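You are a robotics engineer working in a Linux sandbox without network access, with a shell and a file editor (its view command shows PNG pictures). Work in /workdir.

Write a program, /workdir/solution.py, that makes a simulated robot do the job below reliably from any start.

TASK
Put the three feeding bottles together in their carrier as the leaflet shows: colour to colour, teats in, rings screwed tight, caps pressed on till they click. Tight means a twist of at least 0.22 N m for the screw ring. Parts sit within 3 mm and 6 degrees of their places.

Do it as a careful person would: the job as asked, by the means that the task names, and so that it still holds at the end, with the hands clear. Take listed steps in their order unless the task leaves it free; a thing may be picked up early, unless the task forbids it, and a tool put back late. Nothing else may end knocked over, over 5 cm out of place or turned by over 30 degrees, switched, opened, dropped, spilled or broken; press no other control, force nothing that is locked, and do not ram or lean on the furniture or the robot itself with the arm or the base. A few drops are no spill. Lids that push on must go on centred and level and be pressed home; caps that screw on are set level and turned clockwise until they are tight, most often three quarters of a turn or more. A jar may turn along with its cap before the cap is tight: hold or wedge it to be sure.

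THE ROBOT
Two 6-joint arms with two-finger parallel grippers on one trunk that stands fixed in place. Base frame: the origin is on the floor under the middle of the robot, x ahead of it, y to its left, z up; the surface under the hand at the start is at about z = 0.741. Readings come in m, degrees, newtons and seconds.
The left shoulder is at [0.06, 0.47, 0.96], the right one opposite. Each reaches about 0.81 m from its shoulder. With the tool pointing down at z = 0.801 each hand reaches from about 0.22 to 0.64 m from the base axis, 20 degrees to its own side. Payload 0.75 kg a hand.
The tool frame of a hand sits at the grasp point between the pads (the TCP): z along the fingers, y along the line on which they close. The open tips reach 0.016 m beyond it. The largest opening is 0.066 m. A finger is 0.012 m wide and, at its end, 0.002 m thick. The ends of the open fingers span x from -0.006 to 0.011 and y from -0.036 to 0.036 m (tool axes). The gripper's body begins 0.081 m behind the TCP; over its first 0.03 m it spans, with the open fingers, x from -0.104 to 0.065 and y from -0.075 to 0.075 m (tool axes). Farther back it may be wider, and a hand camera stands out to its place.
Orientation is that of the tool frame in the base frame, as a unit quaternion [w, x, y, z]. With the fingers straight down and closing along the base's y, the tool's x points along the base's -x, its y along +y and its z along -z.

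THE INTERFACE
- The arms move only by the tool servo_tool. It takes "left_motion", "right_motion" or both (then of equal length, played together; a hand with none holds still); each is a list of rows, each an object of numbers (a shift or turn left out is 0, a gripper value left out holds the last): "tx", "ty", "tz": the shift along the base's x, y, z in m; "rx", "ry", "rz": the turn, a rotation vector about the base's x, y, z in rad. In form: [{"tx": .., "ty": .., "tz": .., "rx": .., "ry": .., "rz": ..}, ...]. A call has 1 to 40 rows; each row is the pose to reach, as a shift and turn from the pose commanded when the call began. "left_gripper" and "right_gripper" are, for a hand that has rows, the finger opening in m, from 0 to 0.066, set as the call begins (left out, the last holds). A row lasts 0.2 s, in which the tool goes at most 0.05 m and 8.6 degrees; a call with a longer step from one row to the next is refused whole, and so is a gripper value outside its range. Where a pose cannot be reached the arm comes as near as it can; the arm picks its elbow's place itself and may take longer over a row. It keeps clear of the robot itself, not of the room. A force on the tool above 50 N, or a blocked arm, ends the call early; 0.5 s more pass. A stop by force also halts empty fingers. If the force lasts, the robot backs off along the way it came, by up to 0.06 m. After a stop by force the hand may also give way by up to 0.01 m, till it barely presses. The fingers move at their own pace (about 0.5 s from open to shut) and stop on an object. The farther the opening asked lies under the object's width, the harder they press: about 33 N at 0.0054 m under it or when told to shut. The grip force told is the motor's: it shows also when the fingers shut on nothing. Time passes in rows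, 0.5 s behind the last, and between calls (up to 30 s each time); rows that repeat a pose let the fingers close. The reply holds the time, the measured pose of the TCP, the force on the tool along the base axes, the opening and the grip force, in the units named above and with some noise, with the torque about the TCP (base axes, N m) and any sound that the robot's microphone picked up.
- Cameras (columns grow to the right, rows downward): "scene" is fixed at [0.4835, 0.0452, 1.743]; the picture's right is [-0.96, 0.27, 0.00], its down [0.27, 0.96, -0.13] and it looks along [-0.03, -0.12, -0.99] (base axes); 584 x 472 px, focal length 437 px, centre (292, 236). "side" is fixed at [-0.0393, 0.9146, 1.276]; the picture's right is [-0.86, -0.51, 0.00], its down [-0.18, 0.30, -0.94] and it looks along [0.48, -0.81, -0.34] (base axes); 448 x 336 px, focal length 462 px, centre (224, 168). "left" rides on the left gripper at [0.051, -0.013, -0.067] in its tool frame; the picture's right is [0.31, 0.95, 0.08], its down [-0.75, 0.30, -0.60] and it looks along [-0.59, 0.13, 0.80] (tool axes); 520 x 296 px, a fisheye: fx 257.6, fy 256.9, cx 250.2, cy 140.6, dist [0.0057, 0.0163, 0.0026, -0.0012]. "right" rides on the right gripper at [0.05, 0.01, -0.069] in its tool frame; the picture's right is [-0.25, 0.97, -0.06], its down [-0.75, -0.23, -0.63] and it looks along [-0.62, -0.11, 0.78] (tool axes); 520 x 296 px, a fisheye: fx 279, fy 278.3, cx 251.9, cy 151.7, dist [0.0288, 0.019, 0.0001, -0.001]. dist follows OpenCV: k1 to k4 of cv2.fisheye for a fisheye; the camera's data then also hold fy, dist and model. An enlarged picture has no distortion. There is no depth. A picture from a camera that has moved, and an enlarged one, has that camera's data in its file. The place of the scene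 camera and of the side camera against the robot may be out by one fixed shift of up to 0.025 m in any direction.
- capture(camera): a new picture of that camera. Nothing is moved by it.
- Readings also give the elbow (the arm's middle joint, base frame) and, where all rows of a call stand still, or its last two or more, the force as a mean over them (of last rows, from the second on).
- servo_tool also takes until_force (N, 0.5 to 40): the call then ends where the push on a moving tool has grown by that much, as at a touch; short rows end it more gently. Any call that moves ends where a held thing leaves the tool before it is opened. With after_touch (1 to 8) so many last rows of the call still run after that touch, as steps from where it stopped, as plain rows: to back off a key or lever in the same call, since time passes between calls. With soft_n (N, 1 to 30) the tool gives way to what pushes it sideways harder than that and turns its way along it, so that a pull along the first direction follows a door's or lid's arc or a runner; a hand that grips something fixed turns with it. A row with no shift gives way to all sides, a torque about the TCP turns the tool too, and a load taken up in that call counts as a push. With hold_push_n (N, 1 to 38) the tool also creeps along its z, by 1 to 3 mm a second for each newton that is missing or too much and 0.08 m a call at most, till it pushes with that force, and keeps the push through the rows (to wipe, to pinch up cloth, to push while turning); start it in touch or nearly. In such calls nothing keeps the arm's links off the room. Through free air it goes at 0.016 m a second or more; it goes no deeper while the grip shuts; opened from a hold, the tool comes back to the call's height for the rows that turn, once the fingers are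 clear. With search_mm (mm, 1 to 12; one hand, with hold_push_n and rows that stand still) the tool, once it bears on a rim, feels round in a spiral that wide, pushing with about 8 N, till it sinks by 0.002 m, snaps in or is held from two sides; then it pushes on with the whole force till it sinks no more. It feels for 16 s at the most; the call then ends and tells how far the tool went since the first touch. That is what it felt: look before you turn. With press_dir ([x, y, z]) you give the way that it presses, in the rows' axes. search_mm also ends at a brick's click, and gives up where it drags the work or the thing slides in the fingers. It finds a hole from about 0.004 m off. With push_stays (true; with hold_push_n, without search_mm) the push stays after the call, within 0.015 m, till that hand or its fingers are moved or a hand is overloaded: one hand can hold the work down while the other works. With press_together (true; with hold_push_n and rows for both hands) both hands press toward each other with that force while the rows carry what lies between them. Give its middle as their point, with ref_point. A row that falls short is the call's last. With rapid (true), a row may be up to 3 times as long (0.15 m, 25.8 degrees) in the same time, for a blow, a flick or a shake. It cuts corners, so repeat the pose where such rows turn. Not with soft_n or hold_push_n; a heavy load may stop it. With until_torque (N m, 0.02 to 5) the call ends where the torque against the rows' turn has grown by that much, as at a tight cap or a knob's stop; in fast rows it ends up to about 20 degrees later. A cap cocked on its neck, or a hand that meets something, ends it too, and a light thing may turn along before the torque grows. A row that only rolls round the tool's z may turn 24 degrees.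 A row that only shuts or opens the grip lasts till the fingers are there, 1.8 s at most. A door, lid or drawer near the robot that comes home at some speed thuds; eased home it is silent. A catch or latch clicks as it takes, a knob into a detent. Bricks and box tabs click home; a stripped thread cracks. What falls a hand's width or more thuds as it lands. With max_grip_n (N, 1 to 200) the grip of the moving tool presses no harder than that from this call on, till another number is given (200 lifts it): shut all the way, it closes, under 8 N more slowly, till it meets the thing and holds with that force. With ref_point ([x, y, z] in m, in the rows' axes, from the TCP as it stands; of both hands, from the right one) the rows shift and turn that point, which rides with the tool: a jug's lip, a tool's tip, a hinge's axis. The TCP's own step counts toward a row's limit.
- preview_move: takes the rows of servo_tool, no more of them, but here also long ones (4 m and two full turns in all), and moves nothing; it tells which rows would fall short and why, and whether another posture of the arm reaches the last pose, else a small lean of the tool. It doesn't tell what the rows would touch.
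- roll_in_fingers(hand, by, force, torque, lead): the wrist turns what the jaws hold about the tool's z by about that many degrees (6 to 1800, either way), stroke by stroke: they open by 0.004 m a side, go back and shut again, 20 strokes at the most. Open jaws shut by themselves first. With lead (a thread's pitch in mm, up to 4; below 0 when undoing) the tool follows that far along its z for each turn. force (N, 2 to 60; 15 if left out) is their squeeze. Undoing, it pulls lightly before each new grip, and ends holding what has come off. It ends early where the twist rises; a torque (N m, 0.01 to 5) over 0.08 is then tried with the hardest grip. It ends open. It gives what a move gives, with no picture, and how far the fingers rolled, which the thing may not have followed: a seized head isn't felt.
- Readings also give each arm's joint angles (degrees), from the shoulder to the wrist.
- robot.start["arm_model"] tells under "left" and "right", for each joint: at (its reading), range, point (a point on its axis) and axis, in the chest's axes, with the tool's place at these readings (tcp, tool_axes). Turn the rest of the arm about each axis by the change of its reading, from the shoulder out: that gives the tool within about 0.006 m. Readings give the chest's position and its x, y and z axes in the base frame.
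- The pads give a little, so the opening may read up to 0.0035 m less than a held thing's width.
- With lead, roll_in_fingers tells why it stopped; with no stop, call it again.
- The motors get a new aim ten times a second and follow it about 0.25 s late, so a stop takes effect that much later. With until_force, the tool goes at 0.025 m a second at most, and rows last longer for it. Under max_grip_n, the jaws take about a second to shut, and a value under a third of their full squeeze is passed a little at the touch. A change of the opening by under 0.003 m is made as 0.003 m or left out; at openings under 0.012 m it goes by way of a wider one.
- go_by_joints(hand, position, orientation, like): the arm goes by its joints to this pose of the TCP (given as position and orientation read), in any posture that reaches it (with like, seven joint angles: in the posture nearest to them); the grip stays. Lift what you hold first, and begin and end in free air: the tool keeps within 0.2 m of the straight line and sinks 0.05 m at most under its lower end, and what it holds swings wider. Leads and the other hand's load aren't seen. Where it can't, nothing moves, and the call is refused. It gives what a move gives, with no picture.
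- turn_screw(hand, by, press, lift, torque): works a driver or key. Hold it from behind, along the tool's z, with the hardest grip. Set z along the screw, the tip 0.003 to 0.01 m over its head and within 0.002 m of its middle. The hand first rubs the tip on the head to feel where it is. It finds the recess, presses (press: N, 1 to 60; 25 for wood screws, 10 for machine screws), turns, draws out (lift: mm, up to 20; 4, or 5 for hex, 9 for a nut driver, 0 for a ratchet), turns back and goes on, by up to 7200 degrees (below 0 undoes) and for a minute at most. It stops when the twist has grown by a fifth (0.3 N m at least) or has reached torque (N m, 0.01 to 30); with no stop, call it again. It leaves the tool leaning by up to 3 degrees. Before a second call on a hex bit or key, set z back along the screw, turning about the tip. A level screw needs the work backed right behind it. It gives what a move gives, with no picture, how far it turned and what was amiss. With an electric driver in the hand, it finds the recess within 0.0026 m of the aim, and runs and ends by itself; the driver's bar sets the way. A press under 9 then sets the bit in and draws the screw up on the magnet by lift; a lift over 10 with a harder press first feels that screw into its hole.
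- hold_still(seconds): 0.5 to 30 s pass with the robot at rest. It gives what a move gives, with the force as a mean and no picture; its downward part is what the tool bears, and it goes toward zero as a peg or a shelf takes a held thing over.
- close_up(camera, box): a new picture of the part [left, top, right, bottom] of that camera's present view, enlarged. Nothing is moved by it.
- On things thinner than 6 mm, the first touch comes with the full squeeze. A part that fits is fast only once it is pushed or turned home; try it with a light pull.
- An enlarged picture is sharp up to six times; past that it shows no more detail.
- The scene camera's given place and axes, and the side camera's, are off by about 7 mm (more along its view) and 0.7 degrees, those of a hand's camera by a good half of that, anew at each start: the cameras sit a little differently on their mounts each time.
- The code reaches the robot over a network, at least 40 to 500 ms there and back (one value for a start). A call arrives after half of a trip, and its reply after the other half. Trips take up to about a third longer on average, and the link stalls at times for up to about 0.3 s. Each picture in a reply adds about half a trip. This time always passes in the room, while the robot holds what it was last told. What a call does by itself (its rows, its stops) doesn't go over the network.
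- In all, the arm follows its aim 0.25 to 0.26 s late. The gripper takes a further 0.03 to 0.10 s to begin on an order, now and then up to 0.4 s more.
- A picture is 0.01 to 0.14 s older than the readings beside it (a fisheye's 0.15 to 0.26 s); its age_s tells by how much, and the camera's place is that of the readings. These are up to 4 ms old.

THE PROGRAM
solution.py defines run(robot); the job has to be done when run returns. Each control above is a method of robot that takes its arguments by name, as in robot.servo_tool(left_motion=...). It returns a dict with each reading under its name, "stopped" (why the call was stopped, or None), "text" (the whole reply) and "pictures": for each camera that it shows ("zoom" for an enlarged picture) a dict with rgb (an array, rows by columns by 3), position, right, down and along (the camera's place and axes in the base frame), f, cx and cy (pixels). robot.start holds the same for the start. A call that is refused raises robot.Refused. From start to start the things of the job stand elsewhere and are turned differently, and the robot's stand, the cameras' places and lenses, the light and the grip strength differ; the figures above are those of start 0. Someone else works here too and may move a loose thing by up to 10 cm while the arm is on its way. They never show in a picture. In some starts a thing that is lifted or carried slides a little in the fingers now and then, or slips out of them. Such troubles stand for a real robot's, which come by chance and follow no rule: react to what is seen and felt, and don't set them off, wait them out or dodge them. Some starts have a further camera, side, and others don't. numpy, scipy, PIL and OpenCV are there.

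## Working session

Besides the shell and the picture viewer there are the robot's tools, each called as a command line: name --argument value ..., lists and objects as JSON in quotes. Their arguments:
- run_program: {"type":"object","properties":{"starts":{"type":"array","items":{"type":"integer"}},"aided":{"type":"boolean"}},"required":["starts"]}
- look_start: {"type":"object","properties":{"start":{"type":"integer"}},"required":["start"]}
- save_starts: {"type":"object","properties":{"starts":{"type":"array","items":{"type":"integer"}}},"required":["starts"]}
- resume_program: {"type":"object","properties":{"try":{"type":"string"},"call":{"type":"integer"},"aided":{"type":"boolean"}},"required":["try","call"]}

Start 0 reads:
t: 0.0
left_position: [0.2808, 0.0637, 1.0451]
left_orientation: [-0.005, 0.003, 1.0, 0.008]
left_wrist_force: [-0.8, -0.8, 0.0]
left_torque: [-0.03, 0.03, -0.02]
left_finger_gap: 0.066
left_grip_force: 0.1
left_joint angles: [61.4, 22.1, 0.0, 62.3, 0.1, 96.7, 61.2]
left_elbow: [0.1401, 0.3227, 1.216]
right_position: [0.4282, -0.2832, 0.9852]
right_orientation: [-0.008, -0.002, 1.0, -0.004]
right_wrist_force: [0.0, 0.4, 0.3]
right_torque: [0.03, 0.02, 0.01]
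right_finger_gap: 0.066
right_grip_force: 0.0
right_joint angles: [26.9, 12.3, 0.0, 88.4, 0.0, 80.4, 26.6]
right_elbow: [0.1689, -0.415, 1.2409]
chest position: [-0.0, 0.0, 0.96]
chest axes: [[1.0, 0.0, 0.0], [0.0, 1.0, 0.0], [0.0, 0.0, 1.0]]
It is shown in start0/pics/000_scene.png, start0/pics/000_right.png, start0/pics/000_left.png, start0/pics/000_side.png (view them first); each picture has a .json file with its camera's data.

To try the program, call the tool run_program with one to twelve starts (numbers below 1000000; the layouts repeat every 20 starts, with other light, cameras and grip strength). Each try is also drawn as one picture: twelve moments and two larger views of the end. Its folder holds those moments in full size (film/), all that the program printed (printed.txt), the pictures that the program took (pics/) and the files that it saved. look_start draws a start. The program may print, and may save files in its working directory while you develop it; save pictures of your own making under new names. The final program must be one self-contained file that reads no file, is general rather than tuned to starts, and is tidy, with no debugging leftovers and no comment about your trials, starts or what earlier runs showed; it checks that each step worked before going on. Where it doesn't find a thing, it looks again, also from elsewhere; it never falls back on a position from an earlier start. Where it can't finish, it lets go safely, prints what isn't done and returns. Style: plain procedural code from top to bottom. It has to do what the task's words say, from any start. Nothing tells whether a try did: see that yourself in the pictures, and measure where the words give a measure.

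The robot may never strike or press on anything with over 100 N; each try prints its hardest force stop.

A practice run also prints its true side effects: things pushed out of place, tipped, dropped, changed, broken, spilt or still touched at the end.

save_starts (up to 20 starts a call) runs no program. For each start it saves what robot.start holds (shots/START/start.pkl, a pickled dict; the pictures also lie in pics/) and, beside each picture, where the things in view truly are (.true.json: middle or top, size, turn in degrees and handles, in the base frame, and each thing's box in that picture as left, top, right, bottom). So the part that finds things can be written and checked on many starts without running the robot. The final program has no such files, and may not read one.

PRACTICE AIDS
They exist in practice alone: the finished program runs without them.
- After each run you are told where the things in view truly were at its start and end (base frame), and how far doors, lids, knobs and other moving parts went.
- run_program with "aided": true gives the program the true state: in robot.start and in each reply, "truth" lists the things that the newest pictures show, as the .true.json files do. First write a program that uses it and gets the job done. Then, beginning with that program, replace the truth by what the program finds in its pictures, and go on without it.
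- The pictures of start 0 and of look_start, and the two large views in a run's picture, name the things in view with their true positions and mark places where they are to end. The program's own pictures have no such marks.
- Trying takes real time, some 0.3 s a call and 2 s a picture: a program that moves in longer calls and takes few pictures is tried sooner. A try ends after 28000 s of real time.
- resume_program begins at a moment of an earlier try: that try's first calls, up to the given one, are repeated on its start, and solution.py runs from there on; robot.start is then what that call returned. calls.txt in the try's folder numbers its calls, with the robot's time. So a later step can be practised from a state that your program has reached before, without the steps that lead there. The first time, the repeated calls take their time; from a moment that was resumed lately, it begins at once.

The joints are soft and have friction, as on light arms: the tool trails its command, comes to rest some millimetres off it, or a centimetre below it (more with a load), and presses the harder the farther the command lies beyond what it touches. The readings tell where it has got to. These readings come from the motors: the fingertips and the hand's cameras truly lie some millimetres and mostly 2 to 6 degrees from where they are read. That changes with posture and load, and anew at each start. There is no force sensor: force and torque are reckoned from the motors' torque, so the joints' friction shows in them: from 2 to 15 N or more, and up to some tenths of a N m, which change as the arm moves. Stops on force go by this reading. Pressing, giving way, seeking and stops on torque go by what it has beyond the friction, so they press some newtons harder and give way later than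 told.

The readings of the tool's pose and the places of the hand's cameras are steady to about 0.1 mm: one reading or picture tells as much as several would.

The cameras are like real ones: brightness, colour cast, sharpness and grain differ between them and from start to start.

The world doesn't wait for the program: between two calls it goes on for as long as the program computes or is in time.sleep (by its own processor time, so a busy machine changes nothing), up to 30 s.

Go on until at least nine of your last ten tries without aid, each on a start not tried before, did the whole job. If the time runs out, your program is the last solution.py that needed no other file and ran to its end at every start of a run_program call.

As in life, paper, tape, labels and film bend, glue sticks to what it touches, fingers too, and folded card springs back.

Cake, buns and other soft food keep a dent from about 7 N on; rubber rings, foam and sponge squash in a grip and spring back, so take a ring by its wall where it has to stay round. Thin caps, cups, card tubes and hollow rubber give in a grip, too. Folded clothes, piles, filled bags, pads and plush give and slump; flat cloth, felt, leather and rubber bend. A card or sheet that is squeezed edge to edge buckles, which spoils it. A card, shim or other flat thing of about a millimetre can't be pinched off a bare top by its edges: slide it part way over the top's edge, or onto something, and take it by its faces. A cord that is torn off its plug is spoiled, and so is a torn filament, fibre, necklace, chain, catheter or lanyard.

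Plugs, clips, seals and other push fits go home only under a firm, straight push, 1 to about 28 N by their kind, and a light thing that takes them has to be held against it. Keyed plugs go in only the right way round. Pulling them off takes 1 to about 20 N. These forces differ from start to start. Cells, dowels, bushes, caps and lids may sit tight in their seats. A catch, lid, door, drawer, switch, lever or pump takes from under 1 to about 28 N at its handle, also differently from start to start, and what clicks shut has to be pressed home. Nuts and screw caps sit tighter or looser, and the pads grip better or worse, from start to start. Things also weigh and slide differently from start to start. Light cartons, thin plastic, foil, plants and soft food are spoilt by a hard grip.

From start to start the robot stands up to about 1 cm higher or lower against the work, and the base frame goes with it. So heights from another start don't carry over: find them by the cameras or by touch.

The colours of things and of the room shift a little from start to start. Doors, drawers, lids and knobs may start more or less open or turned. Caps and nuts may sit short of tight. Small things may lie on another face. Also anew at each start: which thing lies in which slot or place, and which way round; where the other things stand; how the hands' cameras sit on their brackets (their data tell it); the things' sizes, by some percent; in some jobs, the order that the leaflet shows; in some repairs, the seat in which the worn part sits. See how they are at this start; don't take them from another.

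```bash
cd /workdir; ls -laR . | head -50; cat start0/pics/*.json; nproc; free -g; python3 -c "import cv2, numpy, scipy; print(cv2.__version__, numpy.__version__, scipy.__version__)"; pip list 2>/dev/null
```

```text
.:
total 16
drwxr-xr-x  4 agent agent 4096 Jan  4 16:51 .
drwxr-xr-x 22 root  root  4096 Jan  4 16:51 ..
drwxr-xr-x  2 agent agent 4096 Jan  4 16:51 pics
drwxr-xr-x  3 agent agent 4096 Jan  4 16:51 start0

./pics:
total 8
drwxr-xr-x 2 agent agent 4096 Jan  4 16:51 .
drwxr-xr-x 4 agent agent 4096 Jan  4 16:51 ..

./start0:
total 12
drwxr-xr-x 3 agent agent 4096 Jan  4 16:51 .
drwxr-xr-x 4 agent agent 4096 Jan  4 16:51 ..
drwxr-xr-x 2 agent agent 4096 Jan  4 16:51 pics

./start0/pics:
total 1152
drwxr-xr-x 2 agent agent   4096 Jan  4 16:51 .
drwxr-xr-x 3 agent agent   4096 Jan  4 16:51 ..
-rw-r--r-- 1 agent agent    275 Jan  1  1970 000_left.json
-rw-r--r-- 1 agent agent 256042 Jan  1  1970 000_left.png
-rw-r--r-- 1 agent agent    273 Jan  1  1970 000_right.json
-rw-r--r-- 1 agent agent 229922 Jan  1  1970 000_right.png
-rw-r--r-- 1 agent agent    197 Jan  1  1970 000_scene.json
-rw-r--r-- 1 agent agent 374996 Jan  1  1970 000_scene.png
-rw-r--r-- 1 agent agent    195 Jan  1  1970 000_side.json
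-rw-r--r-- 1 agent agent 284333 Jan  1  1970 000_side.png
{"position": [0.2303, 0.0497, 1.1127], "right": [-0.3083, 0.9493, -0.0604], "down": [0.7534, 0.2825, 0.5938], "along": [0.5807, 0.1375, -0.8024], "f": 257.6, "cx": 250.2, "cy": 140.6, "fy": 256.9, "dist": [0.0057, 0.0163, 0.0026, -0.0012], "model": "fisheye", "age_s": 0.217}{"position": [0.3815, -0.2733, 1.0546], "right": [0.2461, 0.9681, 0.047], "down": [0.7549, -0.2218, 0.6171], "along": [0.6079, -0.1163, -0.7855], "f": 279.0, "cx": 251.9, "cy": 151.7, "fy": 278.3, "dist": [0.0288, 0.019, 0.0001, -0.001], "model": "fisheye", "age_s": 0.219}{"position": [0.4835, 0.0452, 1.743], "right": [-0.9632, 0.2688, 0.0], "down": [0.2666, 0.9554, -0.1269], "along": [-0.0341, -0.1222, -0.9919], "f": 437.2, "cx": 292.0, "cy": 236.0, "age_s": 0.034}{"position": [-0.0393, 0.9146, 1.276], "right": [-0.86, -0.5102, 0.0], "down": [-0.1756, 0.296, -0.9389], "along": [0.479, -0.8075, -0.3442], "f": 461.6, "cx": 224.0, "cy": 168.0, "age_s": 0.032}2
               total        used        free      shared  buff/cache   available
Mem:               3           0           3           0           0           3
Swap:              0           0           0
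4.12.0 2.3.5 1.16.1
```

View /workdir/start0/pics/000_scene.png

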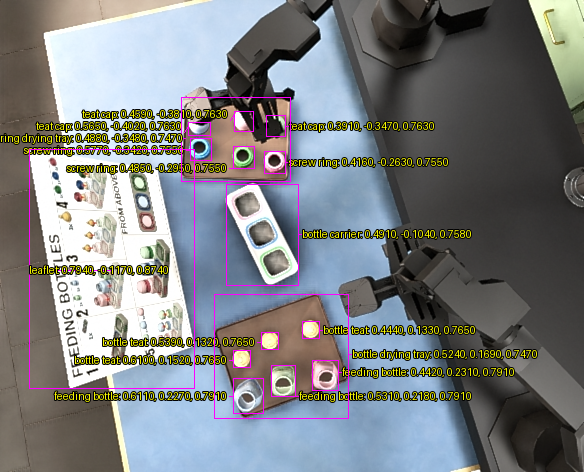

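View /workdir/start0/pics/000_right.png

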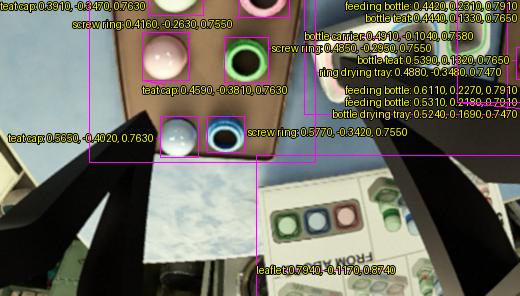

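View /workdir/start0/pics/000_left.png

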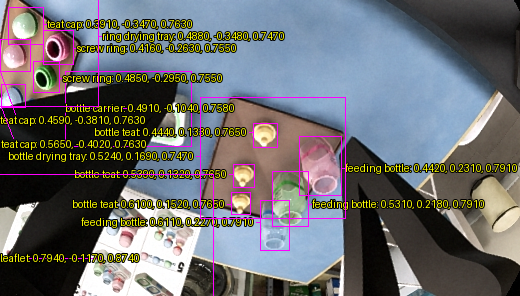

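View /workdir/start0/pics/000_side.png

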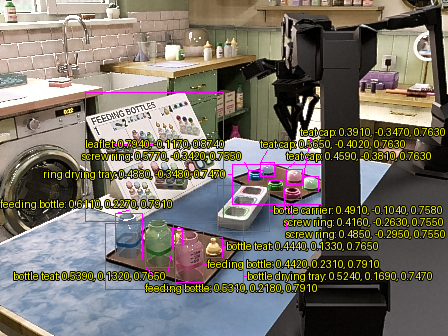

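save_starts --starts '[0,1,2,3,4,5,6,7,8,9,10,11,12,13,14,15,16,17,18,19]'

```text
shots/0: start.pkl, pics/000_scene.true.json, pics/000_right.true.json, pics/000_left.true.json, pics/000_side.true.json
shots/1: start.pkl, pics/000_scene.true.json, pics/000_right.true.json, pics/000_left.true.json, pics/000_side.true.json
shots/2: start.pkl, pics/000_scene.true.json, pics/000_right.true.json, pics/000_left.true.json, pics/000_side.true.json
shots/3: start.pkl, pics/000_scene.true.json, pics/000_right.true.json, pics/000_left.true.json, pics/000_side.true.json
shots/4: start.pkl, pics/000_scene.true.json, pics/000_right.true.json, pics/000_left.true.json, pics/000_side.true.json
shots/5: start.pkl, pics/000_scene.true.json, pics/000_right.true.json, pics/000_left.true.json, pics/000_side.true.json
shots/6: start.pkl, pics/000_scene.true.json, pics/000_right.true.json, pics/000_left.true.json, pics/000_side.true.json
shots/7: start.pkl, pics/000_scene.true.json, pics/000_right.true.json, pics/000_left.true.json, pics/000_side.true.json
shots/8: start.pkl, pics/000_scene.true.json, pics/000_right.true.json, pics/000_left.true.json, pics/000_side.true.json
shots/9: start.pkl, pics/000_scene.true.json, pics/000_right.true.json, pics/000_left.true.json, pics/000_side.true.json
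shots/10: start.pkl, pics/000_scene.true.json, pics/000_right.true.json, pics/000_left.true.json, pics/000_side.true.json
shots/11: start.pkl, pics/000_scene.true.json, pics/000_right.true.json, pics/000_left.true.json, pics/000_side.true.json
shots/12: start.pkl, pics/000_scene.true.json, pics/000_right.true.json, pics/000_left.true.json, pics/000_side.true.json
shots/13: start.pkl, pics/000_scene.true.json, pics/000_right.true.json, pics/000_left.true.json, pics/000_side.true.json
shots/14: start.pkl, pics/000_scene.true.json, pics/000_right.true.json, pics/000_left.true.json, pics/000_side.true.json
shots/15: start.pkl, pics/000_scene.true.json, pics/000_right.true.json, pics/000_left.true.json, pics/000_side.true.json
shots/16: start.pkl, pics/000_scene.true.json, pics/000_right.true.json, pics/000_left.true.json, pics/000_side.true.json
shots/17: start.pkl, pics/000_scene.true.json, pics/000_right.true.json, pics/000_left.true.json, pics/000_side.true.json
shots/18: start.pkl, pics/000_scene.true.json, pics/000_right.true.json, pics/000_left.true.json, pics/000_side.true.json
shots/19: start.pkl, pics/000_scene.true.json, pics/000_right.true.json, pics/000_left.true.json, pics/000_side.true.json
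```

```bash
cd /workdir; ls -la shots/0 shots/0/pics; cat shots/0/pics/000_scene.true.json; echo; python3 -c "
import pickle
d=pickle.load(open('shots/0/start.pkl','rb'))
for k,v in d.items():
    if k=='pictures':
        for c,p in v.items(): print(c,{a:(b if a!='rgb' else b.shape) for a,b in p.items()})
    else: print(k,repr(v))
"; python3 -m pip list 2>/dev/null; python3 --version; which gcc g++ cc
```

```text
shots/0:
total 2168
drwxr-xr-x  3 agent agent    4096 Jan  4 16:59 .
drwxr-xr-x 22 agent agent    4096 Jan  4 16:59 ..
drwxr-xr-x  2 agent agent    4096 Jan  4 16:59 pics
-rw-r--r--  1 agent agent 2207299 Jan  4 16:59 start.pkl

shots/0/pics:
total 1112
drwxr-xr-x 2 agent agent   4096 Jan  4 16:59 .
drwxr-xr-x 3 agent agent   4096 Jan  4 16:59 ..
-rw-r--r-- 1 agent agent    275 Jan  1  1970 000_left.json
-rw-r--r-- 1 agent agent 245028 Jan  1  1970 000_left.png
-rw-r--r-- 1 agent agent   2740 Jan  1  1970 000_left.true.json
-rw-r--r-- 1 agent agent    273 Jan  1  1970 000_right.json
-rw-r--r-- 1 agent agent 209857 Jan  1  1970 000_right.png
-rw-r--r-- 1 agent agent   2751 Jan  1  1970 000_right.true.json
-rw-r--r-- 1 agent agent    197 Jan  1  1970 000_scene.json
-rw-r--r-- 1 agent agent 362756 Jan  1  1970 000_scene.png
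-rw-r--r-- 1 agent agent   2794 Jan  1  1970 000_scene.true.json
-rw-r--r-- 1 agent agent    195 Jan  1  1970 000_side.json
-rw-r--r-- 1 agent agent 271373 Jan  1  1970 000_side.png
-rw-r--r-- 1 agent agent   2765 Jan  1  1970 000_side.true.json
{"time_s": 0.0, "things": [{"name": "bottle carrier", "centre": [0.491, -0.104, 0.758], "size": [0.229, 0.082, 0.034], "yaw": 100.0, "tilt": 0, "foot_top_z": [0.741, 0.775], "box": [226, 184, 298, 285]}, {"name": "feeding bottle", "centre": [0.442, 0.231, 0.791], "size": [0.05, 0.05, 0.093], "yaw": -113.0, "tilt": 0, "foot_top_z": [0.745, 0.837], "box": [312, 360, 338, 390]}, {"name": "bottle teat", "centre": [0.444, 0.133, 0.765], "size": [0.038, 0.037, 0.04], "yaw": -44.0, "tilt": 0, "foot_top_z": [0.745, 0.785], "box": [302, 321, 319, 338]}, {"name": "feeding bottle", "centre": [0.611, 0.227, 0.791], "size": [0.05, 0.05, 0.093], "yaw": 16.0, "tilt": 0, "foot_top_z": [0.745, 0.837], "box": [233, 378, 263, 413]}, {"name": "bottle teat", "centre": [0.539, 0.132, 0.765], "size": [0.038, 0.037, 0.04], "yaw": -121.0, "tilt": 0, "foot_top_z": [0.745, 0.785], "box": [261, 332, 278, 349]}, {"name": "feeding bottle", "centre": [0.531, 0.218, 0.791], "size": [0.05, 0.05, 0.093], "yaw": -9.0, "tilt": 0, "foot_top_z": [0.745, 0.837], "box": [271, 365, 295, 396]}, {"name": "bottle teat", "centre": [0.61, 0.152, 0.765], "size": [0.038, 0.037, 0.04], "yaw": 26.0, "tilt": 0, "foot_top_z": [0.745, 0.785], "box": [233, 350, 250, 367]}, {"name": "screw ring", "centre": [0.416, -0.263, 0.755], "size": [0.049, 0.049, 0.02], "yaw": 132.0, "tilt": 0, "foot_top_z": [0.745, 0.765], "box": [264, 151, 285, 173]}, {"name": "teat cap", "centre": [0.459, -0.381, 0.763], "size": [0.047, 0.047, 0.036], "yaw": 7.0, "tilt": 0, "foot_top_z": [0.745, 0.781], "box":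 [234, 111, 253, 131]}, {"name": "screw ring", "centre": [0.577, -0.342, 0.755], "size": [0.049, 0.049, 0.02], "yaw": -103.0, "tilt": 0, "foot_top_z": [0.745, 0.765], "box": [190, 138, 211, 160]}, {"name": "teat cap", "centre": [0.565, -0.402, 0.763], "size": [0.047, 0.047, 0.036], "yaw": 146.0, "tilt": 0, "foot_top_z": [0.745, 0.781], "box": [188, 122, 210, 135]}, {"name": "screw ring", "centre": [0.485, -0.295, 0.755], "size": [0.049, 0.049, 0.02], "yaw": 117.0, "tilt": 0, "foot_top_z": [0.745, 0.765], "box": [233, 146, 254, 168]}, {"name": "teat cap", "centre": [0.391, -0.347, 0.763], "size": [0.047, 0.047, 0.036], "yaw": 66.0, "tilt": 0, "foot_top_z": [0.745, 0.781], "box": [266, 115, 285, 136]}, {"name": "ring drying tray", "centre": [0.488, -0.348, 0.747], "size": [0.206, 0.253, 0.011], "yaw": -107.0, "tilt": 0, "foot_top_z": [0.741, 0.752], "box": [181, 97, 290, 181]}, {"name": "bottle drying tray", "centre": [0.524, 0.169, 0.747], "size": [0.206, 0.253, 0.011], "yaw": -87.0, "tilt": 0, "foot_top_z": [0.741, 0.752], "box": [214, 294, 348, 418]}, {"name": "leaflet", "centre": [0.794, -0.117, 0.874], "size": [0.42, 0.193, 0.265], "yaw": -92.0, "tilt": 0, "foot_top_z": [0.741, 1.006], "box": [29, 149, 194, 388]}]}
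stopped None
text 't: 0.0\nleft_position: [0.2808, 0.0637, 1.0451]\nleft_orientation: [-0.005, 0.003, 1.0, 0.008]\nleft_wrist_force: [-0.8, -0.8, 0.0]\nleft_torque: [-0.03, 0.03, -0.02]\nleft_finger_gap: 0.066\nleft_grip_force: 0.1\nleft_joint angles: [61.4, 22.1, 0.0, 62.3, 0.1, 96.7, 61.2]\nleft_elbow: [0.1401, 0.3227, 1.216]\nright_position: [0.4282, -0.2832, 0.9852]\nright_orientation: [-0.008, -0.002, 1.0, -0.004]\nright_wrist_force: [0.0, 0.4, 0.3]\nright_torque: [0.03, 0.02, 0.01]\nright_finger_gap: 0.066\nright_grip_force: 0.0\nright_joint angles: [26.9, 12.3, 0.0, 88.4, 0.0, 80.4, 26.6]\nright_elbow: [0.1689, -0.415, 1.2409]\nchest position: [-0.0, 0.0, 0.96]\nchest axes: [[1.0, 0.0, 0.0], [0.0, 1.0, 0.0], [0.0, 0.0, 1.0]]'
t 0.0
left_position [0.2808, 0.0637, 1.0451]
left_orientation [-0.005, 0.003, 1.0, 0.008]
left_wrist_force [-0.8, -0.8, 0.0]
left_torque [-0.03, 0.03, -0.02]
left_finger_gap 0.066
left_grip_force 0.1
left_joint angles [61.4, 22.1, 0.0, 62.3, 0.1, 96.7, 61.2]
left_elbow [0.1401, 0.3227, 1.216]
right_position [0.4282, -0.2832, 0.9852]
right_orientation [-0.008, -0.002, 1.0, -0.004]
right_wrist_force [0.0, 0.4, 0.3]
right_torque [0.03, 0.02, 0.01]
right_finger_gap 0.066
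right_grip_force 0.0
right_joint angles [26.9, 12.3, 0.0, 88.4, 0.0, 80.4, 26.6]
right_elbow [0.1689, -0.415, 1.2409]
chest position [-0.0, 0.0, 0.96]
chest axes [[1.0, 0.0, 0.0], [0.0, 1.0, 0.0], [0.0, 0.0, 1.0]]
scene {'position': array([0.4835, 0.0452, 1.743 ]), 'right': array([-0.9632,  0.2688,  0.    ]), 'down': array([ 0.2666,  0.9554, -0.1269]), 'along': array([-0.0341, -0.1222, -0.9919]), 'f': 437.2, 'cx': 292.0, 'cy': 236.0, 'age_s': 0.034, 'rgb': (472, 584, 3)}
right {'position': array([ 0.3815, -0.2733,  1.0546]), 'right': array([0.2461, 0.9681, 0.047 ]), 'down': array([ 0.7549, -0.2218,  0.6171]), 'along': array([ 0.6079, -0.1163, -0.7855]), 'f': 279.0, 'cx': 251.9, 'cy': 151.7, 'fy': 278.3, 'dist': array([ 0.0288,  0.019 ,  0.0001, -0.001 ]), 'model': 'fisheye', 'age_s': 0.219, 'rgb': (296, 520, 3)}
left {'position': array([0.2303, 0.0497, 1.1127]), 'right': array([-0.3083,  0.9493, -0.0604]), 'down': array([0.7534, 0.2825, 0.5938]), 'along': array([ 0.5807,  0.1375, -0.8024]), 'f': 257.6, 'cx': 250.2, 'cy': 140.6, 'fy': 256.9, 'dist': array([ 0.0057,  0.0163,  0.0026, -0.0012]), 'model': 'fisheye', 'age_s': 0.217, 'rgb': (296, 520, 3)}
side {'position': array([-0.0393,  0.9146,  1.276 ]), 'right': array([-0.86  , -0.5102,  0.    ]), 'down': array([-0.1756,  0.296 , -0.9389]), 'along': array([ 0.479 , -0.8075, -0.3442]), 'f': 461.6, 'cx': 224.0, 'cy': 168.0, 'age_s': 0.032, 'rgb': (336, 448, 3)}
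arm_model {'left': {'at': [61.45, 22.07, 0.01, 62.34, 0.13, 96.73, 61.15], 'range': [[-175.0, 175.0], [-104.0, 70.0], [0.0, 0.0], [2.0, 178.0], [-175.0, 175.0], [-105.0, 126.0], [-175.0, 175.0]], 'point': [[0.06, 0.47, -0.0481], [0.06, 0.47, 0.0], [0.06, 0.47, 0.0], [0.1402, 0.3225, 0.2557], [0.2354, 0.1477, 0.2751], [0.283, 0.0603, 0.2849], [0.2818, 0.062, 0.1802]], 'axis': [[0.0, 0.0, -1.0], [0.8784, 0.478, 0.0], [0.0, 0.0, 0.0], [0.8784, 0.478, 0.0], [-0.4757, 0.8742, -0.0974], [0.8785, 0.4778, -0.0023], [0.0115, -0.0163, 0.9998]], 'slides': [False, False, False, False, False, False, False], 'tcp': [0.2807, 0.0635, 0.0852], 'tool_axes': [[-0.9999, 0.0045, 0.0107], [0.0047, 0.9999, 0.0162], [-0.0107, 0.0163, -0.9998]]}, 'right': {'at': [26.87, 12.27, 0.0, 88.41, 0.03, 80.4, 26.65], 'range': [[-175.0, 175.0], [-104.0, 70.0], [0.0, 0.0], [2.0, 178.0], [-175.0, 175.0], [-105.0, 126.0], [-175.0, 175.0]], 'point': [[0.06, -0.47, -0.048], [0.06, -0.47, 0.0], [0.06, -0.47, 0.0], [0.1688, -0.4149, 0.2805], [0.3441, -0.3261, 0.2434], [0.4317, -0.2817, 0.2249], [0.43, -0.2825, 0.1202]], 'axis': [[0.0, 0.0, 1.0], [-0.4519, 0.8921, 0.0], [0.0, 0.0, 0.0], [-0.4519, 0.8921, 0.0], [0.8766, 0.4441, -0.1853], [-0.4518, 0.8921, 0.0006], [-0.017, -0.008, -0.9998]], 'slides': [False, False, False, False, False, False, False], 'tcp': [0.4284, -0.2833, 0.0252], 'tool_axes': [[-0.9999, -0.0029, 0.0163], [-0.003, 1.0, -0.0079], [-0.0162, -0.008, -0.9998]]}}
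Python 3.13.15which: no gcc in (/usr/local/sbin:/usr/local/bin:/usr/sbin:/usr/bin:/sbin:/bin)
which: no g++ in (/usr/local/sbin:/usr/local/bin:/usr/sbin:/usr/bin:/sbin:/bin)
which: no cc in (/usr/local/sbin:/usr/local/bin:/usr/sbin:/usr/bin:/sbin:/bin)
```

```bash
cd /workdir; mkdir -p dev v; cat > dev/mont.py <<'E'
import sys, cv2, numpy as np
def mont(ims, cols, scale=1.0, labels=None):
    ims=[cv2.resize(i,None,fx=scale,fy=scale,interpolation=cv2.INTER_AREA if scale<1 else cv2.INTER_CUBIC) if scale!=1 else i.copy() for i in ims]
    h=max(i.shape[0] for i in ims); w=max(i.shape[1] for i in ims)
    rows=(len(ims)+cols-1)//cols
    out=np.zeros((rows*h,cols*w,3),np.uint8)
    for k,i in enumerate(ims):
        if i.ndim==2: i=cv2.cvtColor(i,cv2.COLOR_GRAY2BGR)
        if labels: cv2.putText(i,str(labels[k]),(3,14),cv2.FONT_HERSHEY_SIMPLEX,0.5,(0,255,255),1)
        out[(k//cols)*h:(k//cols)*h+i.shape[0],(k%cols)*w:(k%cols)*w+i.shape[1]]=i
    return out
if __name__=='__main__':
    out,cols,scale=sys.argv[1],int(sys.argv[2]),float(sys.argv[3])
    fs=sys.argv[4:]
    cv2.imwrite(out,mont([cv2.imread(f) for f in fs],cols,scale,[f[-28:] for f in fs]))
E
python3 dev/mont.py v/a.png 3 1 shots/{1,2,3,4,5,6}/pics/000_scene.png
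python3 - <<'E'
import json,pickle
for s in range(20):
    t=json.load(open(f'shots/{s}/pics/000_scene.true.json'))['things']
    d=pickle.load(open(f'shots/{s}/start.pkl','rb'))
    print(s,d['left_position'],d['right_position'],d['pictures']['scene']['position'],d['pictures']['scene']['f'],d['pictures']['scene']['rgb'].shape,len(t))
    seen=set()
    for x in t:
        if x['name'] in seen: continue
        seen.add(x['name'])
        if x['name'] in('bottle carrier','ring drying tray','bottle drying tray','leaflet'): print('   ',x['name'],x['centre'],x['size'],x['yaw'],x['foot_top_z'])
        else: print('   ',x['name'],x['size'],x['tilt'],end='')
    
E
```

```text
0 [0.2808, 0.0637, 1.0451] [0.4282, -0.2832, 0.9852] [0.4835 0.0452 1.743 ] 437.2 (472, 584, 3) 16
    bottle carrier [0.491, -0.104, 0.758] [0.229, 0.082, 0.034] 100.0 [0.741, 0.775]
    feeding bottle [0.05, 0.05, 0.093] 0    bottle teat [0.038, 0.037, 0.04] 0    screw ring [0.049, 0.049, 0.02] 0    teat cap [0.047, 0.047, 0.036] 0    ring drying tray [0.488, -0.348, 0.747] [0.206, 0.253, 0.011] -107.0 [0.741, 0.752]
    bottle drying tray [0.524, 0.169, 0.747] [0.206, 0.253, 0.011] -87.0 [0.741, 0.752]
    leaflet [0.794, -0.117, 0.874] [0.42, 0.193, 0.265] -92.0 [0.741, 1.006]
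1 [0.3438, 0.0767, 0.9707] [0.3384, -0.2449, 1.0669] [ 0.6559 -0.1976  1.7575] 529.4 (472, 584, 3) 15
    bottle carrier [0.569, -0.157, 0.766] [0.238, 0.085, 0.036] -97.0 [0.748, 0.784]
    feeding bottle [0.052, 0.052, 0.096] 0    bottle teat [0.039, 0.038, 0.042] 0    screw ring [0.051, 0.051, 0.021] 0    teat cap [0.049, 0.049, 0.038] 0    bottle drying tray [0.547, 0.121, 0.754] [0.208, 0.253, 0.011] -95.0 [0.748, 0.759]
    ring drying tray [0.464, -0.423, 0.754] [0.208, 0.253, 0.011] -115.0 [0.748, 0.759]
2 [0.3316, 0.2546, 1.0421] [0.346, -0.0633, 0.9672] [ 0.3106 -0.0699  1.7296] 462.4 (472, 584, 3) 15
    bottle carrier [0.548, 0.106, 0.763] [0.249, 0.089, 0.037] 143.0 [0.745, 0.782]
    feeding bottle [0.054, 0.054, 0.101] 0    bottle teat [0.041, 0.04, 0.044] 0    screw ring [0.053, 0.053, 0.022] 0    teat cap [0.051, 0.051, 0.039] 0    ring drying tray [0.559, -0.164, 0.75] [0.203, 0.242, 0.012] -76.0 [0.745, 0.756]
    bottle drying tray [0.487, 0.349, 0.75] [0.203, 0.242, 0.012] -75.0 [0.745, 0.756]
3 [0.3073, 0.1754, 1.0626] [0.3233, -0.1403, 1.029] [ 0.3015 -0.2015  1.6636] 527.1 (472, 584, 3) 15
    bottle carrier [0.55, 0.026, 0.753] [0.243, 0.087, 0.036] 40.0 [0.735, 0.771]
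    feeding bottle [0.053, 0.053, 0.098] 0    bottle teat [0.04, 0.039, 0.042] 0    screw ring [0.052, 0.052, 0.021] 0    teat cap [0.05, 0.05, 0.038] 0    ring drying tray [0.551, -0.209, 0.741] [0.207, 0.242, 0.011] -67.0 [0.735, 0.746]
    bottle drying tray [0.509, 0.288, 0.741] [0.207, 0.242, 0.011] -78.0 [0.735, 0.746]
4 [0.3078, 0.7346, 1.0124] [0.3314, -0.1205, 1.0416] [0.2866 0.4947 1.8629] 628.9 (472, 584, 3) 14
    bottle carrier [0.589, 0.043, 0.755] [0.256, 0.092, 0.038] 119.0 [0.736, 0.774]
    feeding bottle [0.055, 0.055, 0.103] 0    bottle teat [0.042, 0.041, 0.045] 0    screw ring [0.054, 0.054, 0.022] 0    teat cap [0.053, 0.053, 0.041] 0    ring drying tray [0.51, -0.228, 0.742] [0.205, 0.25, 0.012] -89.0 [0.736, 0.748]
5 [0.3524, 0.6843, 1.0107] [0.3478, -0.231, 1.0599] [0.2495 0.2679 1.8776] 615.7 (472, 584, 3) 15
    bottle carrier [0.582, -0.055, 0.749] [0.24, 0.086, 0.036] -59.0 [0.731, 0.767]
    feeding bottle [0.052, 0.052, 0.097] 0    bottle teat [0.04, 0.039, 0.042] 0    screw ring [0.051, 0.051, 0.021] 0    teat cap [0.049, 0.049, 0.038] 0Traceback (most recent call last):
  File "<stdin>", line 11, in <module>
KeyError: 'size'
```

View /workdir/v/a.png

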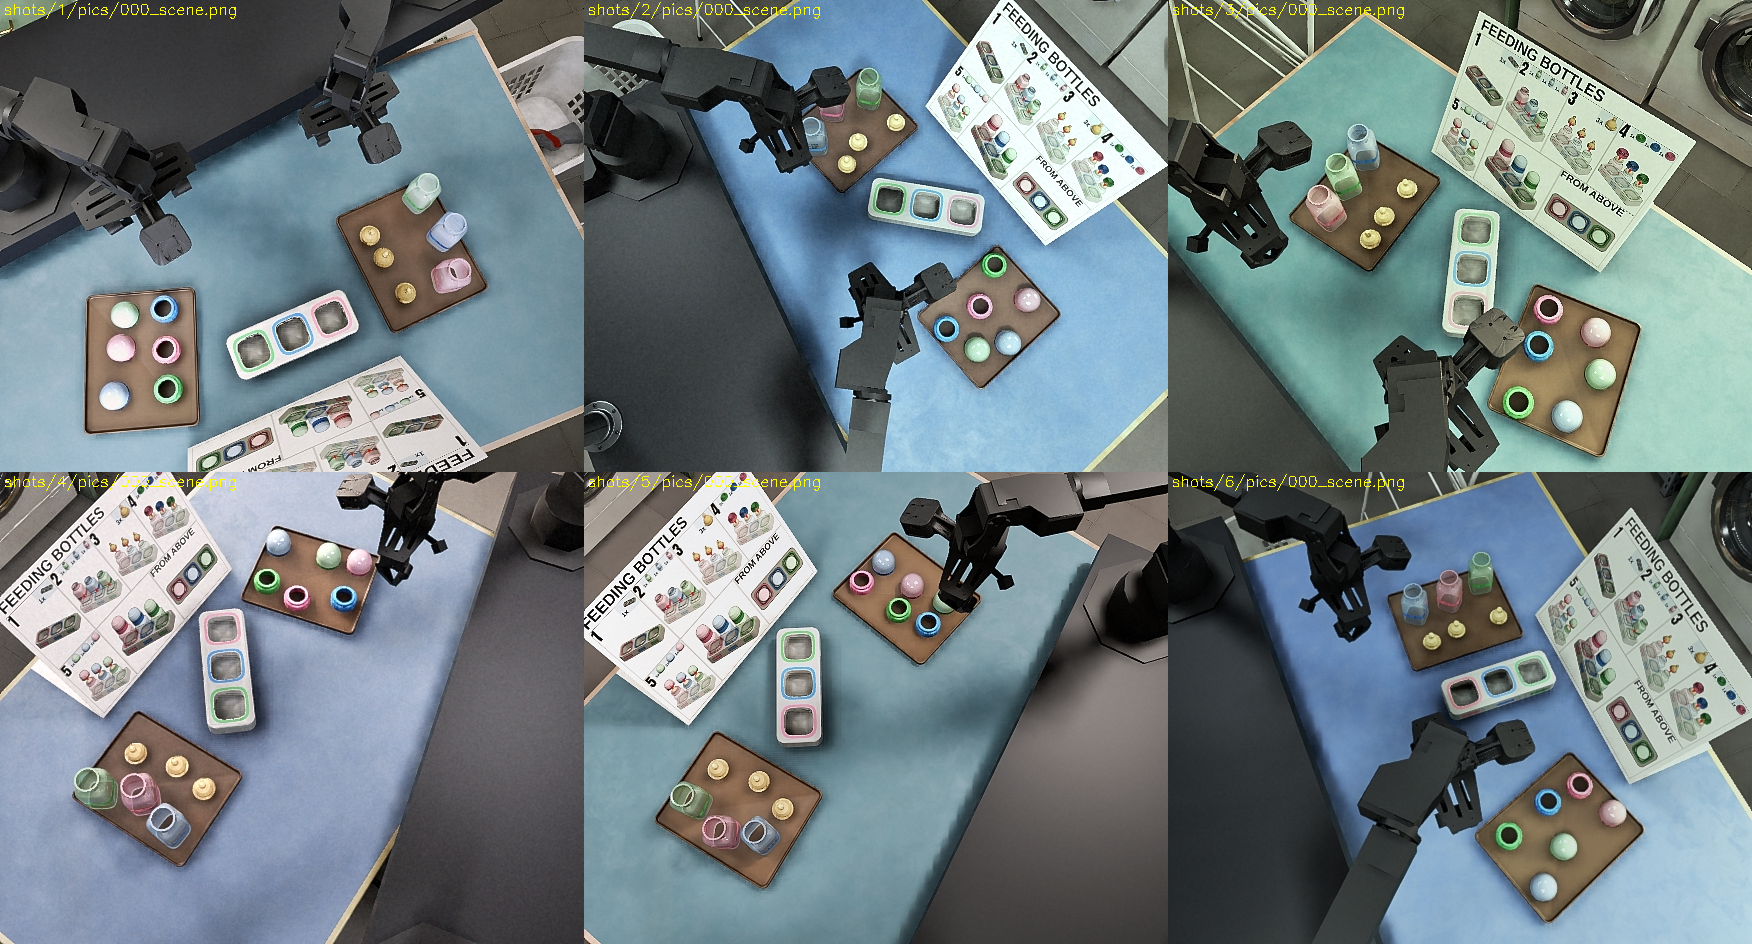

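```bash
cd /workdir; python3 dev/mont.py v/a.png 5 0.66 shots/{7,8,9,10,11,12,13,14,15,16,17,18,19}/pics/000_scene.png
python3 - <<'E'
import json,pickle,glob
import numpy as np
for s in range(20):
    t={}
    for f in glob.glob(f'shots/{s}/pics/*.true.json'):
        for x in json.load(open(f))['things']:
            if 'size' not in x: print(x); continue
            t[(x['name'],tuple(x['centre']))]=x
    t=list(t.values())
    d=pickle.load(open(f'shots/{s}/start.pkl','rb'))
    c=[x for x in t if x['name']=='bottle carrier'][0]
    l=[x for x in t if x['name']=='leaflet']
    print(s,'L',d['left_position'],'R',d['right_position'],'car',c['centre'],c['size'][0],c['yaw'],'leaf',[(x['centre'],x['yaw']) for x in l])
    for n in ['feeding bottle','bottle teat','screw ring','teat cap']:
        print('    ',n[-4:],[ (x['centre'][0],x['centre'][1]) + ((x['tilt'],) if x['tilt'] else ()) for x in t if x['name']==n],end='')
    print()
E
```

```text
0 L [0.2808, 0.0637, 1.0451] R [0.4282, -0.2832, 0.9852] car [0.491, -0.104, 0.758] 0.229 100.0 leaf [([0.794, -0.117, 0.874], -92.0)]
     ttle [(0.442, 0.231), (0.611, 0.227), (0.531, 0.218)]     teat [(0.444, 0.133), (0.539, 0.132), (0.61, 0.152)]     ring [(0.416, -0.263), (0.577, -0.342), (0.485, -0.295)]      cap [(0.459, -0.381), (0.565, -0.402), (0.391, -0.347)]
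1 L [0.3438, 0.0767, 0.9707] R [0.3384, -0.2449, 1.0669] car [0.569, -0.157, 0.766] 0.238 -97.0 leaf []
     ttle [(0.625, 0.15), (0.551, 0.192), (0.463, 0.193)]     teat [(0.478, 0.07), (0.529, 0.069), (0.608, 0.068)]     ring [(0.474, -0.374), (0.404, -0.344), (0.538, -0.403)]      cap [(0.429, -0.445), (0.5, -0.492), (0.377, -0.413)]
2 L [0.3316, 0.2546, 1.0421] R [0.346, -0.0633, 0.9672] car [0.548, 0.106, 0.763] 0.249 143.0 leaf []
     ttle [(0.469, 0.41), (0.398, 0.352), (0.558, 0.399)]     teat [(0.439, 0.276), (0.486, 0.312), (0.585, 0.315)]     ring [(0.548, -0.138), (0.462, -0.146), (0.62, -0.075)]      cap [(0.645, -0.172), (0.564, -0.23), (0.499, -0.212)]
3 L [0.3073, 0.1754, 1.0626] R [0.3233, -0.1403, 1.029] car [0.55, 0.026, 0.753] 0.243 40.0 leaf []
     ttle [(0.433, 0.304), (0.569, 0.357), (0.499, 0.334)]     teat [(0.458, 0.211), (0.509, 0.229), (0.582, 0.244)]     ring [(0.6, -0.12), (0.539, -0.153), (0.444, -0.194)]      cap [(0.629, -0.207), (0.486, -0.265), (0.579, -0.259)]
4 L [0.3078, 0.7346, 1.0124] R [0.3314, -0.1205, 1.0416] car [0.589, 0.043, 0.755] 0.256 119.0 leaf []
     ttle [(0.625, 0.336), (0.554, 0.369), (0.704, 0.355)]     teat [(0.533, 0.279), (0.597, 0.258), (0.681, 0.263)]     ring [(0.52, -0.166), (0.428, -0.2), (0.594, -0.182)]      cap [(0.427, -0.295), (0.607, -0.279), (0.493, -0.286)]
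{'name': 'hand towel', 'centre': [0.665, 0.806, 1.139], 'corners': [[0.682, 0.974, 0.999], [0.624, 0.659, 1.198], [0.648, 0.642, 1.144], [0.706, 0.96, 1.146]], 'top_z': 1.29, 'own_corners': [[0.645, 0.64, 0.997], [0.698, 0.962, 0.997], [0.682, 0.974, 0.999], [0.637, 0.655, 0.998]], 'lies_open': 0.09, 'box': [142, 0, 170, 23]}
{'name': 'hand towel', 'centre': [0.665, 0.806, 1.139], 'corners': [[0.682, 0.974, 0.999], [0.624, 0.659, 1.198], [0.648, 0.642, 1.144], [0.706, 0.96, 1.146]], 'top_z': 1.29, 'own_corners': [[0.645, 0.64, 0.997], [0.698, 0.962, 0.997], [0.682, 0.974, 0.999], [0.637, 0.655, 0.998]], 'lies_open': 0.09}
{'name': 'hand towel', 'centre': [0.665, 0.806, 1.139], 'corners': [[0.682, 0.974, 0.999], [0.624, 0.659, 1.198], [0.648, 0.642, 1.144], [0.706, 0.96, 1.146]], 'top_z': 1.29, 'own_corners': [[0.645, 0.64, 0.997], [0.698, 0.962, 0.997], [0.682, 0.974, 0.999], [0.637, 0.655, 0.998]], 'lies_open': 0.09}
{'name': 'hand towel', 'centre': [0.665, 0.806, 1.139], 'corners': [[0.682, 0.974, 0.999], [0.624, 0.659, 1.198], [0.648, 0.642, 1.144], [0.706, 0.96, 1.146]], 'top_z': 1.29, 'own_corners': [[0.645, 0.64, 0.997], [0.698, 0.962, 0.997], [0.682, 0.974, 0.999], [0.637, 0.655, 0.998]], 'lies_open': 0.09, 'box': [77, 325, 401, 440]}
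5 L [0.3524, 0.6843, 1.0107] R [0.3478, -0.231, 1.0599] car [0.582, -0.055, 0.749] 0.24 -59.0 leaf []
     ttle [(0.557, 0.258), (0.493, 0.231), (0.636, 0.236)]     teat [(0.489, 0.169), (0.555, 0.145), (0.636, 0.161)]     ring [(0.585, -0.319), (0.419, -0.297), (0.487, -0.298)]      cap [(0.488, -0.36), (0.566, -0.381), (0.411, -0.36)]
6 L [0.3322, 0.1178, 0.9935] R [0.3662, -0.1994, 0.9975] car [0.573, 0.004, 0.753] 0.232 -5.0 leaf []
     ttle [(0.569, 0.24), (0.487, 0.241), (0.651, 0.254)]     teat [(0.49, 0.161), (0.551, 0.165), (0.651, 0.157)]     ring [(0.621, -0.252), (0.55, -0.254), (0.453, -0.279)]      cap [(0.651, -0.324), (0.468, -0.386), (0.536, -0.339)]
7 L [0.3702, 0.1923, 1.0116] R [0.3276, -0.1304, 1.0397] car [0.515, 0.003, 0.767] 0.253 -68.0 leaf []
     ttle [(0.585, 0.352), (0.505, 0.356), (0.416, 0.37)]     teat [(0.401, 0.26), (0.484, 0.273), (0.561, 0.284)]     ring [(0.468, -0.2), (0.623, -0.205), (0.556, -0.212)]      cap [(0.538, -0.285), (0.463, -0.271), (0.619, -0.282)]
8 L [0.3321, 0.1193, 1.0301] R [0.3241, -0.1387, 1.038] car [0.577, 0.032, 0.751] 0.224 -177.0 leaf []
     ttle [(0.683, 0.282), (0.592, 0.309), (0.535, 0.335)]     teat [(0.508, 0.222), (0.6, 0.221), (0.645, 0.198)]     ring [(0.42, -0.177), (0.573, -0.2), (0.518, -0.179)]      cap [(0.557, -0.322), (0.486, -0.301), (0.429, -0.249)]
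9 L [0.3501, 0.2287, 1.0409] R [0.3298, -0.1218, 0.9951] car [0.561, 0.066, 0.761] 0.231 -122.0 leaf []
     ttle [(0.522, 0.383), (0.458, 0.351), (0.604, 0.355)]     teat [(0.441, 0.291), (0.533, 0.285), (0.622, 0.281)]     ring [(0.637, -0.084), (0.54, -0.143), (0.464, -0.168)]      cap [(0.491, -0.263), (0.557, -0.22), (0.66, -0.182)]
10 L [0.3716, 0.1889, 0.9939] R [0.3317, -0.1195, 1.0401] car [0.575, 0.055, 0.75] 0.237 -114.0 leaf []
     ttle [(0.479, 0.374), (0.63, 0.354), (0.56, 0.371)]     teat [(0.465, 0.258), (0.531, 0.276), (0.617, 0.281)]     ring [(0.634, -0.166), (0.531, -0.143), (0.463, -0.154)]      cap [(0.543, -0.22), (0.468, -0.224), (0.634, -0.242)]
11 L [0.3701, 0.1912, 1.03] R [0.3238, -0.1391, 1.0542] car [0.517, 0.031, 0.75] 0.233 100.0 leaf []
     ttle [(0.56, 0.354), (0.419, 0.334), (0.486, 0.338)]     teat [(0.459, 0.222), (0.512, 0.271), (0.609, 0.271)]     ring [(0.504, -0.214), (0.653, -0.19), (0.564, -0.186)]      cap [(0.656, -0.3), (0.499, -0.296), (0.568, -0.282)]
12 L [0.3544, 0.2222, 1.0586] R [0.3255, -0.136, 1.0322] car [0.508, 0.025, 0.752] 0.226 175.0 leaf []
     ttle [(0.573, 0.355), (0.411, 0.335), (0.502, 0.335)]     teat [(0.422, 0.221), (0.488, 0.22), (0.585, 0.261)]     ring [(0.464, -0.169), (0.547, -0.186), (0.639, -0.166)]      cap [(0.538, -0.275), (0.642, -0.293), (0.482, -0.257)]
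13 L [0.2969, 0.1928, 1.0974] R [0.3368, -0.1025, 1.028] car [0.529, 0.072, 0.769] 0.254 107.0 leaf []
     ttle [(0.439, 0.385), (0.521, 0.399), (0.364, 0.361)]     teat [(0.363, 0.254), (0.445, 0.294), (0.52, 0.286)]     ring [(0.485, -0.186), (0.665, -0.162), (0.576, -0.166)]      cap [(0.678, -0.232), (0.498, -0.275), (0.599, -0.236)]
14 L [0.346, 0.0645, 0.9696] R [0.309, -0.1717, 1.0933] car [0.517, -0.069, 0.765] 0.23 153.0 leaf []
     ttle [(0.562, 0.187), (0.474, 0.205), (0.647, 0.157)]     teat [(0.452, 0.136), (0.519, 0.101), (0.615, 0.098)]     ring [(0.443, -0.305), (0.522, -0.29), (0.593, -0.31)]      cap [(0.439, -0.378), (0.535, -0.391), (0.598, -0.399)]
15 L [0.304, 0.18, 1.0858] R [0.3637, -0.669, 1.0464] car [0.501, 0.082, 0.763] 0.239 80.0 leaf []
     ttle [(0.502, 0.387), (0.404, 0.411), (0.576, 0.387)]     teat [(0.412, 0.309), (0.503, 0.284), (0.559, 0.312)]     ring [(0.672, -0.159), (0.529, -0.096), (0.616, -0.133)]      cap [(0.495, -0.208), (0.587, -0.19), (0.671, -0.244)]
16 L [0.1878, 0.4702, 0.9135] R [0.1882, -0.4697, 0.9138] car [0.415, -0.419, 0.757] 0.249 130.0 leaf [([0.605, -0.608, 0.871], -131.0)]
     ttle [(0.528, -0.135), (0.573, -0.207), (0.664, -0.258)]     teat [(0.461, -0.243), (0.526, -0.287), (0.586, -0.314)]     ring [(0.287, -0.58), (0.227, -0.554), (0.316, -0.657)]      cap [(0.219, -0.681), (0.293, -0.72)]
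{'name': 'hand towel', 'centre': [0.726, 0.807, 1.158], 'corners': [[0.751, 0.973, 1.017], [0.678, 0.661, 1.216], [0.701, 0.643, 1.163], [0.774, 0.959, 1.164]], 'top_z': 1.309, 'own_corners': [[0.698, 0.642, 1.015], [0.766, 0.961, 1.015], [0.751, 0.973, 1.017], [0.691, 0.657, 1.017]], 'lies_open': 0.09, 'box': [130, 0, 163, 49]}
{'name': 'hand towel', 'centre': [0.726, 0.807, 1.158], 'corners': [[0.751, 0.973, 1.017], [0.678, 0.661, 1.216], [0.701, 0.643, 1.163], [0.774, 0.959, 1.164]], 'top_z': 1.309, 'own_corners': [[0.698, 0.642, 1.015], [0.766, 0.961, 1.015], [0.751, 0.973, 1.017], [0.691, 0.657, 1.017]], 'lies_open': 0.09}
{'name': 'hand towel', 'centre': [0.726, 0.807, 1.158], 'corners': [[0.751, 0.973, 1.017], [0.678, 0.661, 1.216], [0.701, 0.643, 1.163], [0.774, 0.959, 1.164]], 'top_z': 1.309, 'own_corners': [[0.698, 0.642, 1.015], [0.766, 0.961, 1.015], [0.751, 0.973, 1.017], [0.691, 0.657, 1.017]], 'lies_open': 0.09}
{'name': 'hand towel', 'centre': [0.726, 0.807, 1.158], 'corners': [[0.751, 0.973, 1.017], [0.678, 0.661, 1.216], [0.701, 0.643, 1.163], [0.774, 0.959, 1.164]], 'top_z': 1.309, 'own_corners': [[0.698, 0.642, 1.015], [0.766, 0.961, 1.015], [0.751, 0.973, 1.017], [0.691, 0.657, 1.017]], 'lies_open': 0.09, 'box': [69, 338, 345, 438]}
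17 L [0.3454, 0.6946, 1.0303] R [0.3189, -0.1495, 1.0344] car [0.562, -0.027, 0.767] 0.24 152.0 leaf []
     ttle [(0.615, 0.257), (0.54, 0.261), (0.706, 0.192)]     teat [(0.52, 0.192), (0.585, 0.157), (0.644, 0.122)]     ring [(0.451, -0.268), (0.582, -0.258), (0.519, -0.261)]      cap [(0.521, -0.347), (0.44, -0.381), (0.589, -0.359)]
18 L [0.4015, 0.3011, 1.0783] R [0.2851, -0.04, 1.0614] car [0.544, 0.118, 0.764] 0.245 -15.0 leaf []
     ttle [(0.513, 0.361), (0.581, 0.389), (0.427, 0.359)]     teat [(0.439, 0.272), (0.523, 0.26), (0.602, 0.319)]     ring [(0.462, -0.148), (0.614, -0.108), (0.558, -0.14)]      cap [(0.641, -0.205), (0.491, -0.254), (0.579, -0.234)]
19 L [0.3716, 0.1901, 1.0024] R [0.329, -0.1263, 0.9987] car [0.54, 0.027, 0.755] 0.248 18.0 leaf []
     ttle [(0.557, 0.288), (0.631, 0.262), (0.471, 0.307)]     teat [(0.456, 0.182), (0.525, 0.195), (0.633, 0.192)]     ring [(0.434, -0.21), (0.502, -0.225), (0.593, -0.198)]      cap [(0.493, -0.3), (0.612, -0.302), (0.409, -0.306)]
```

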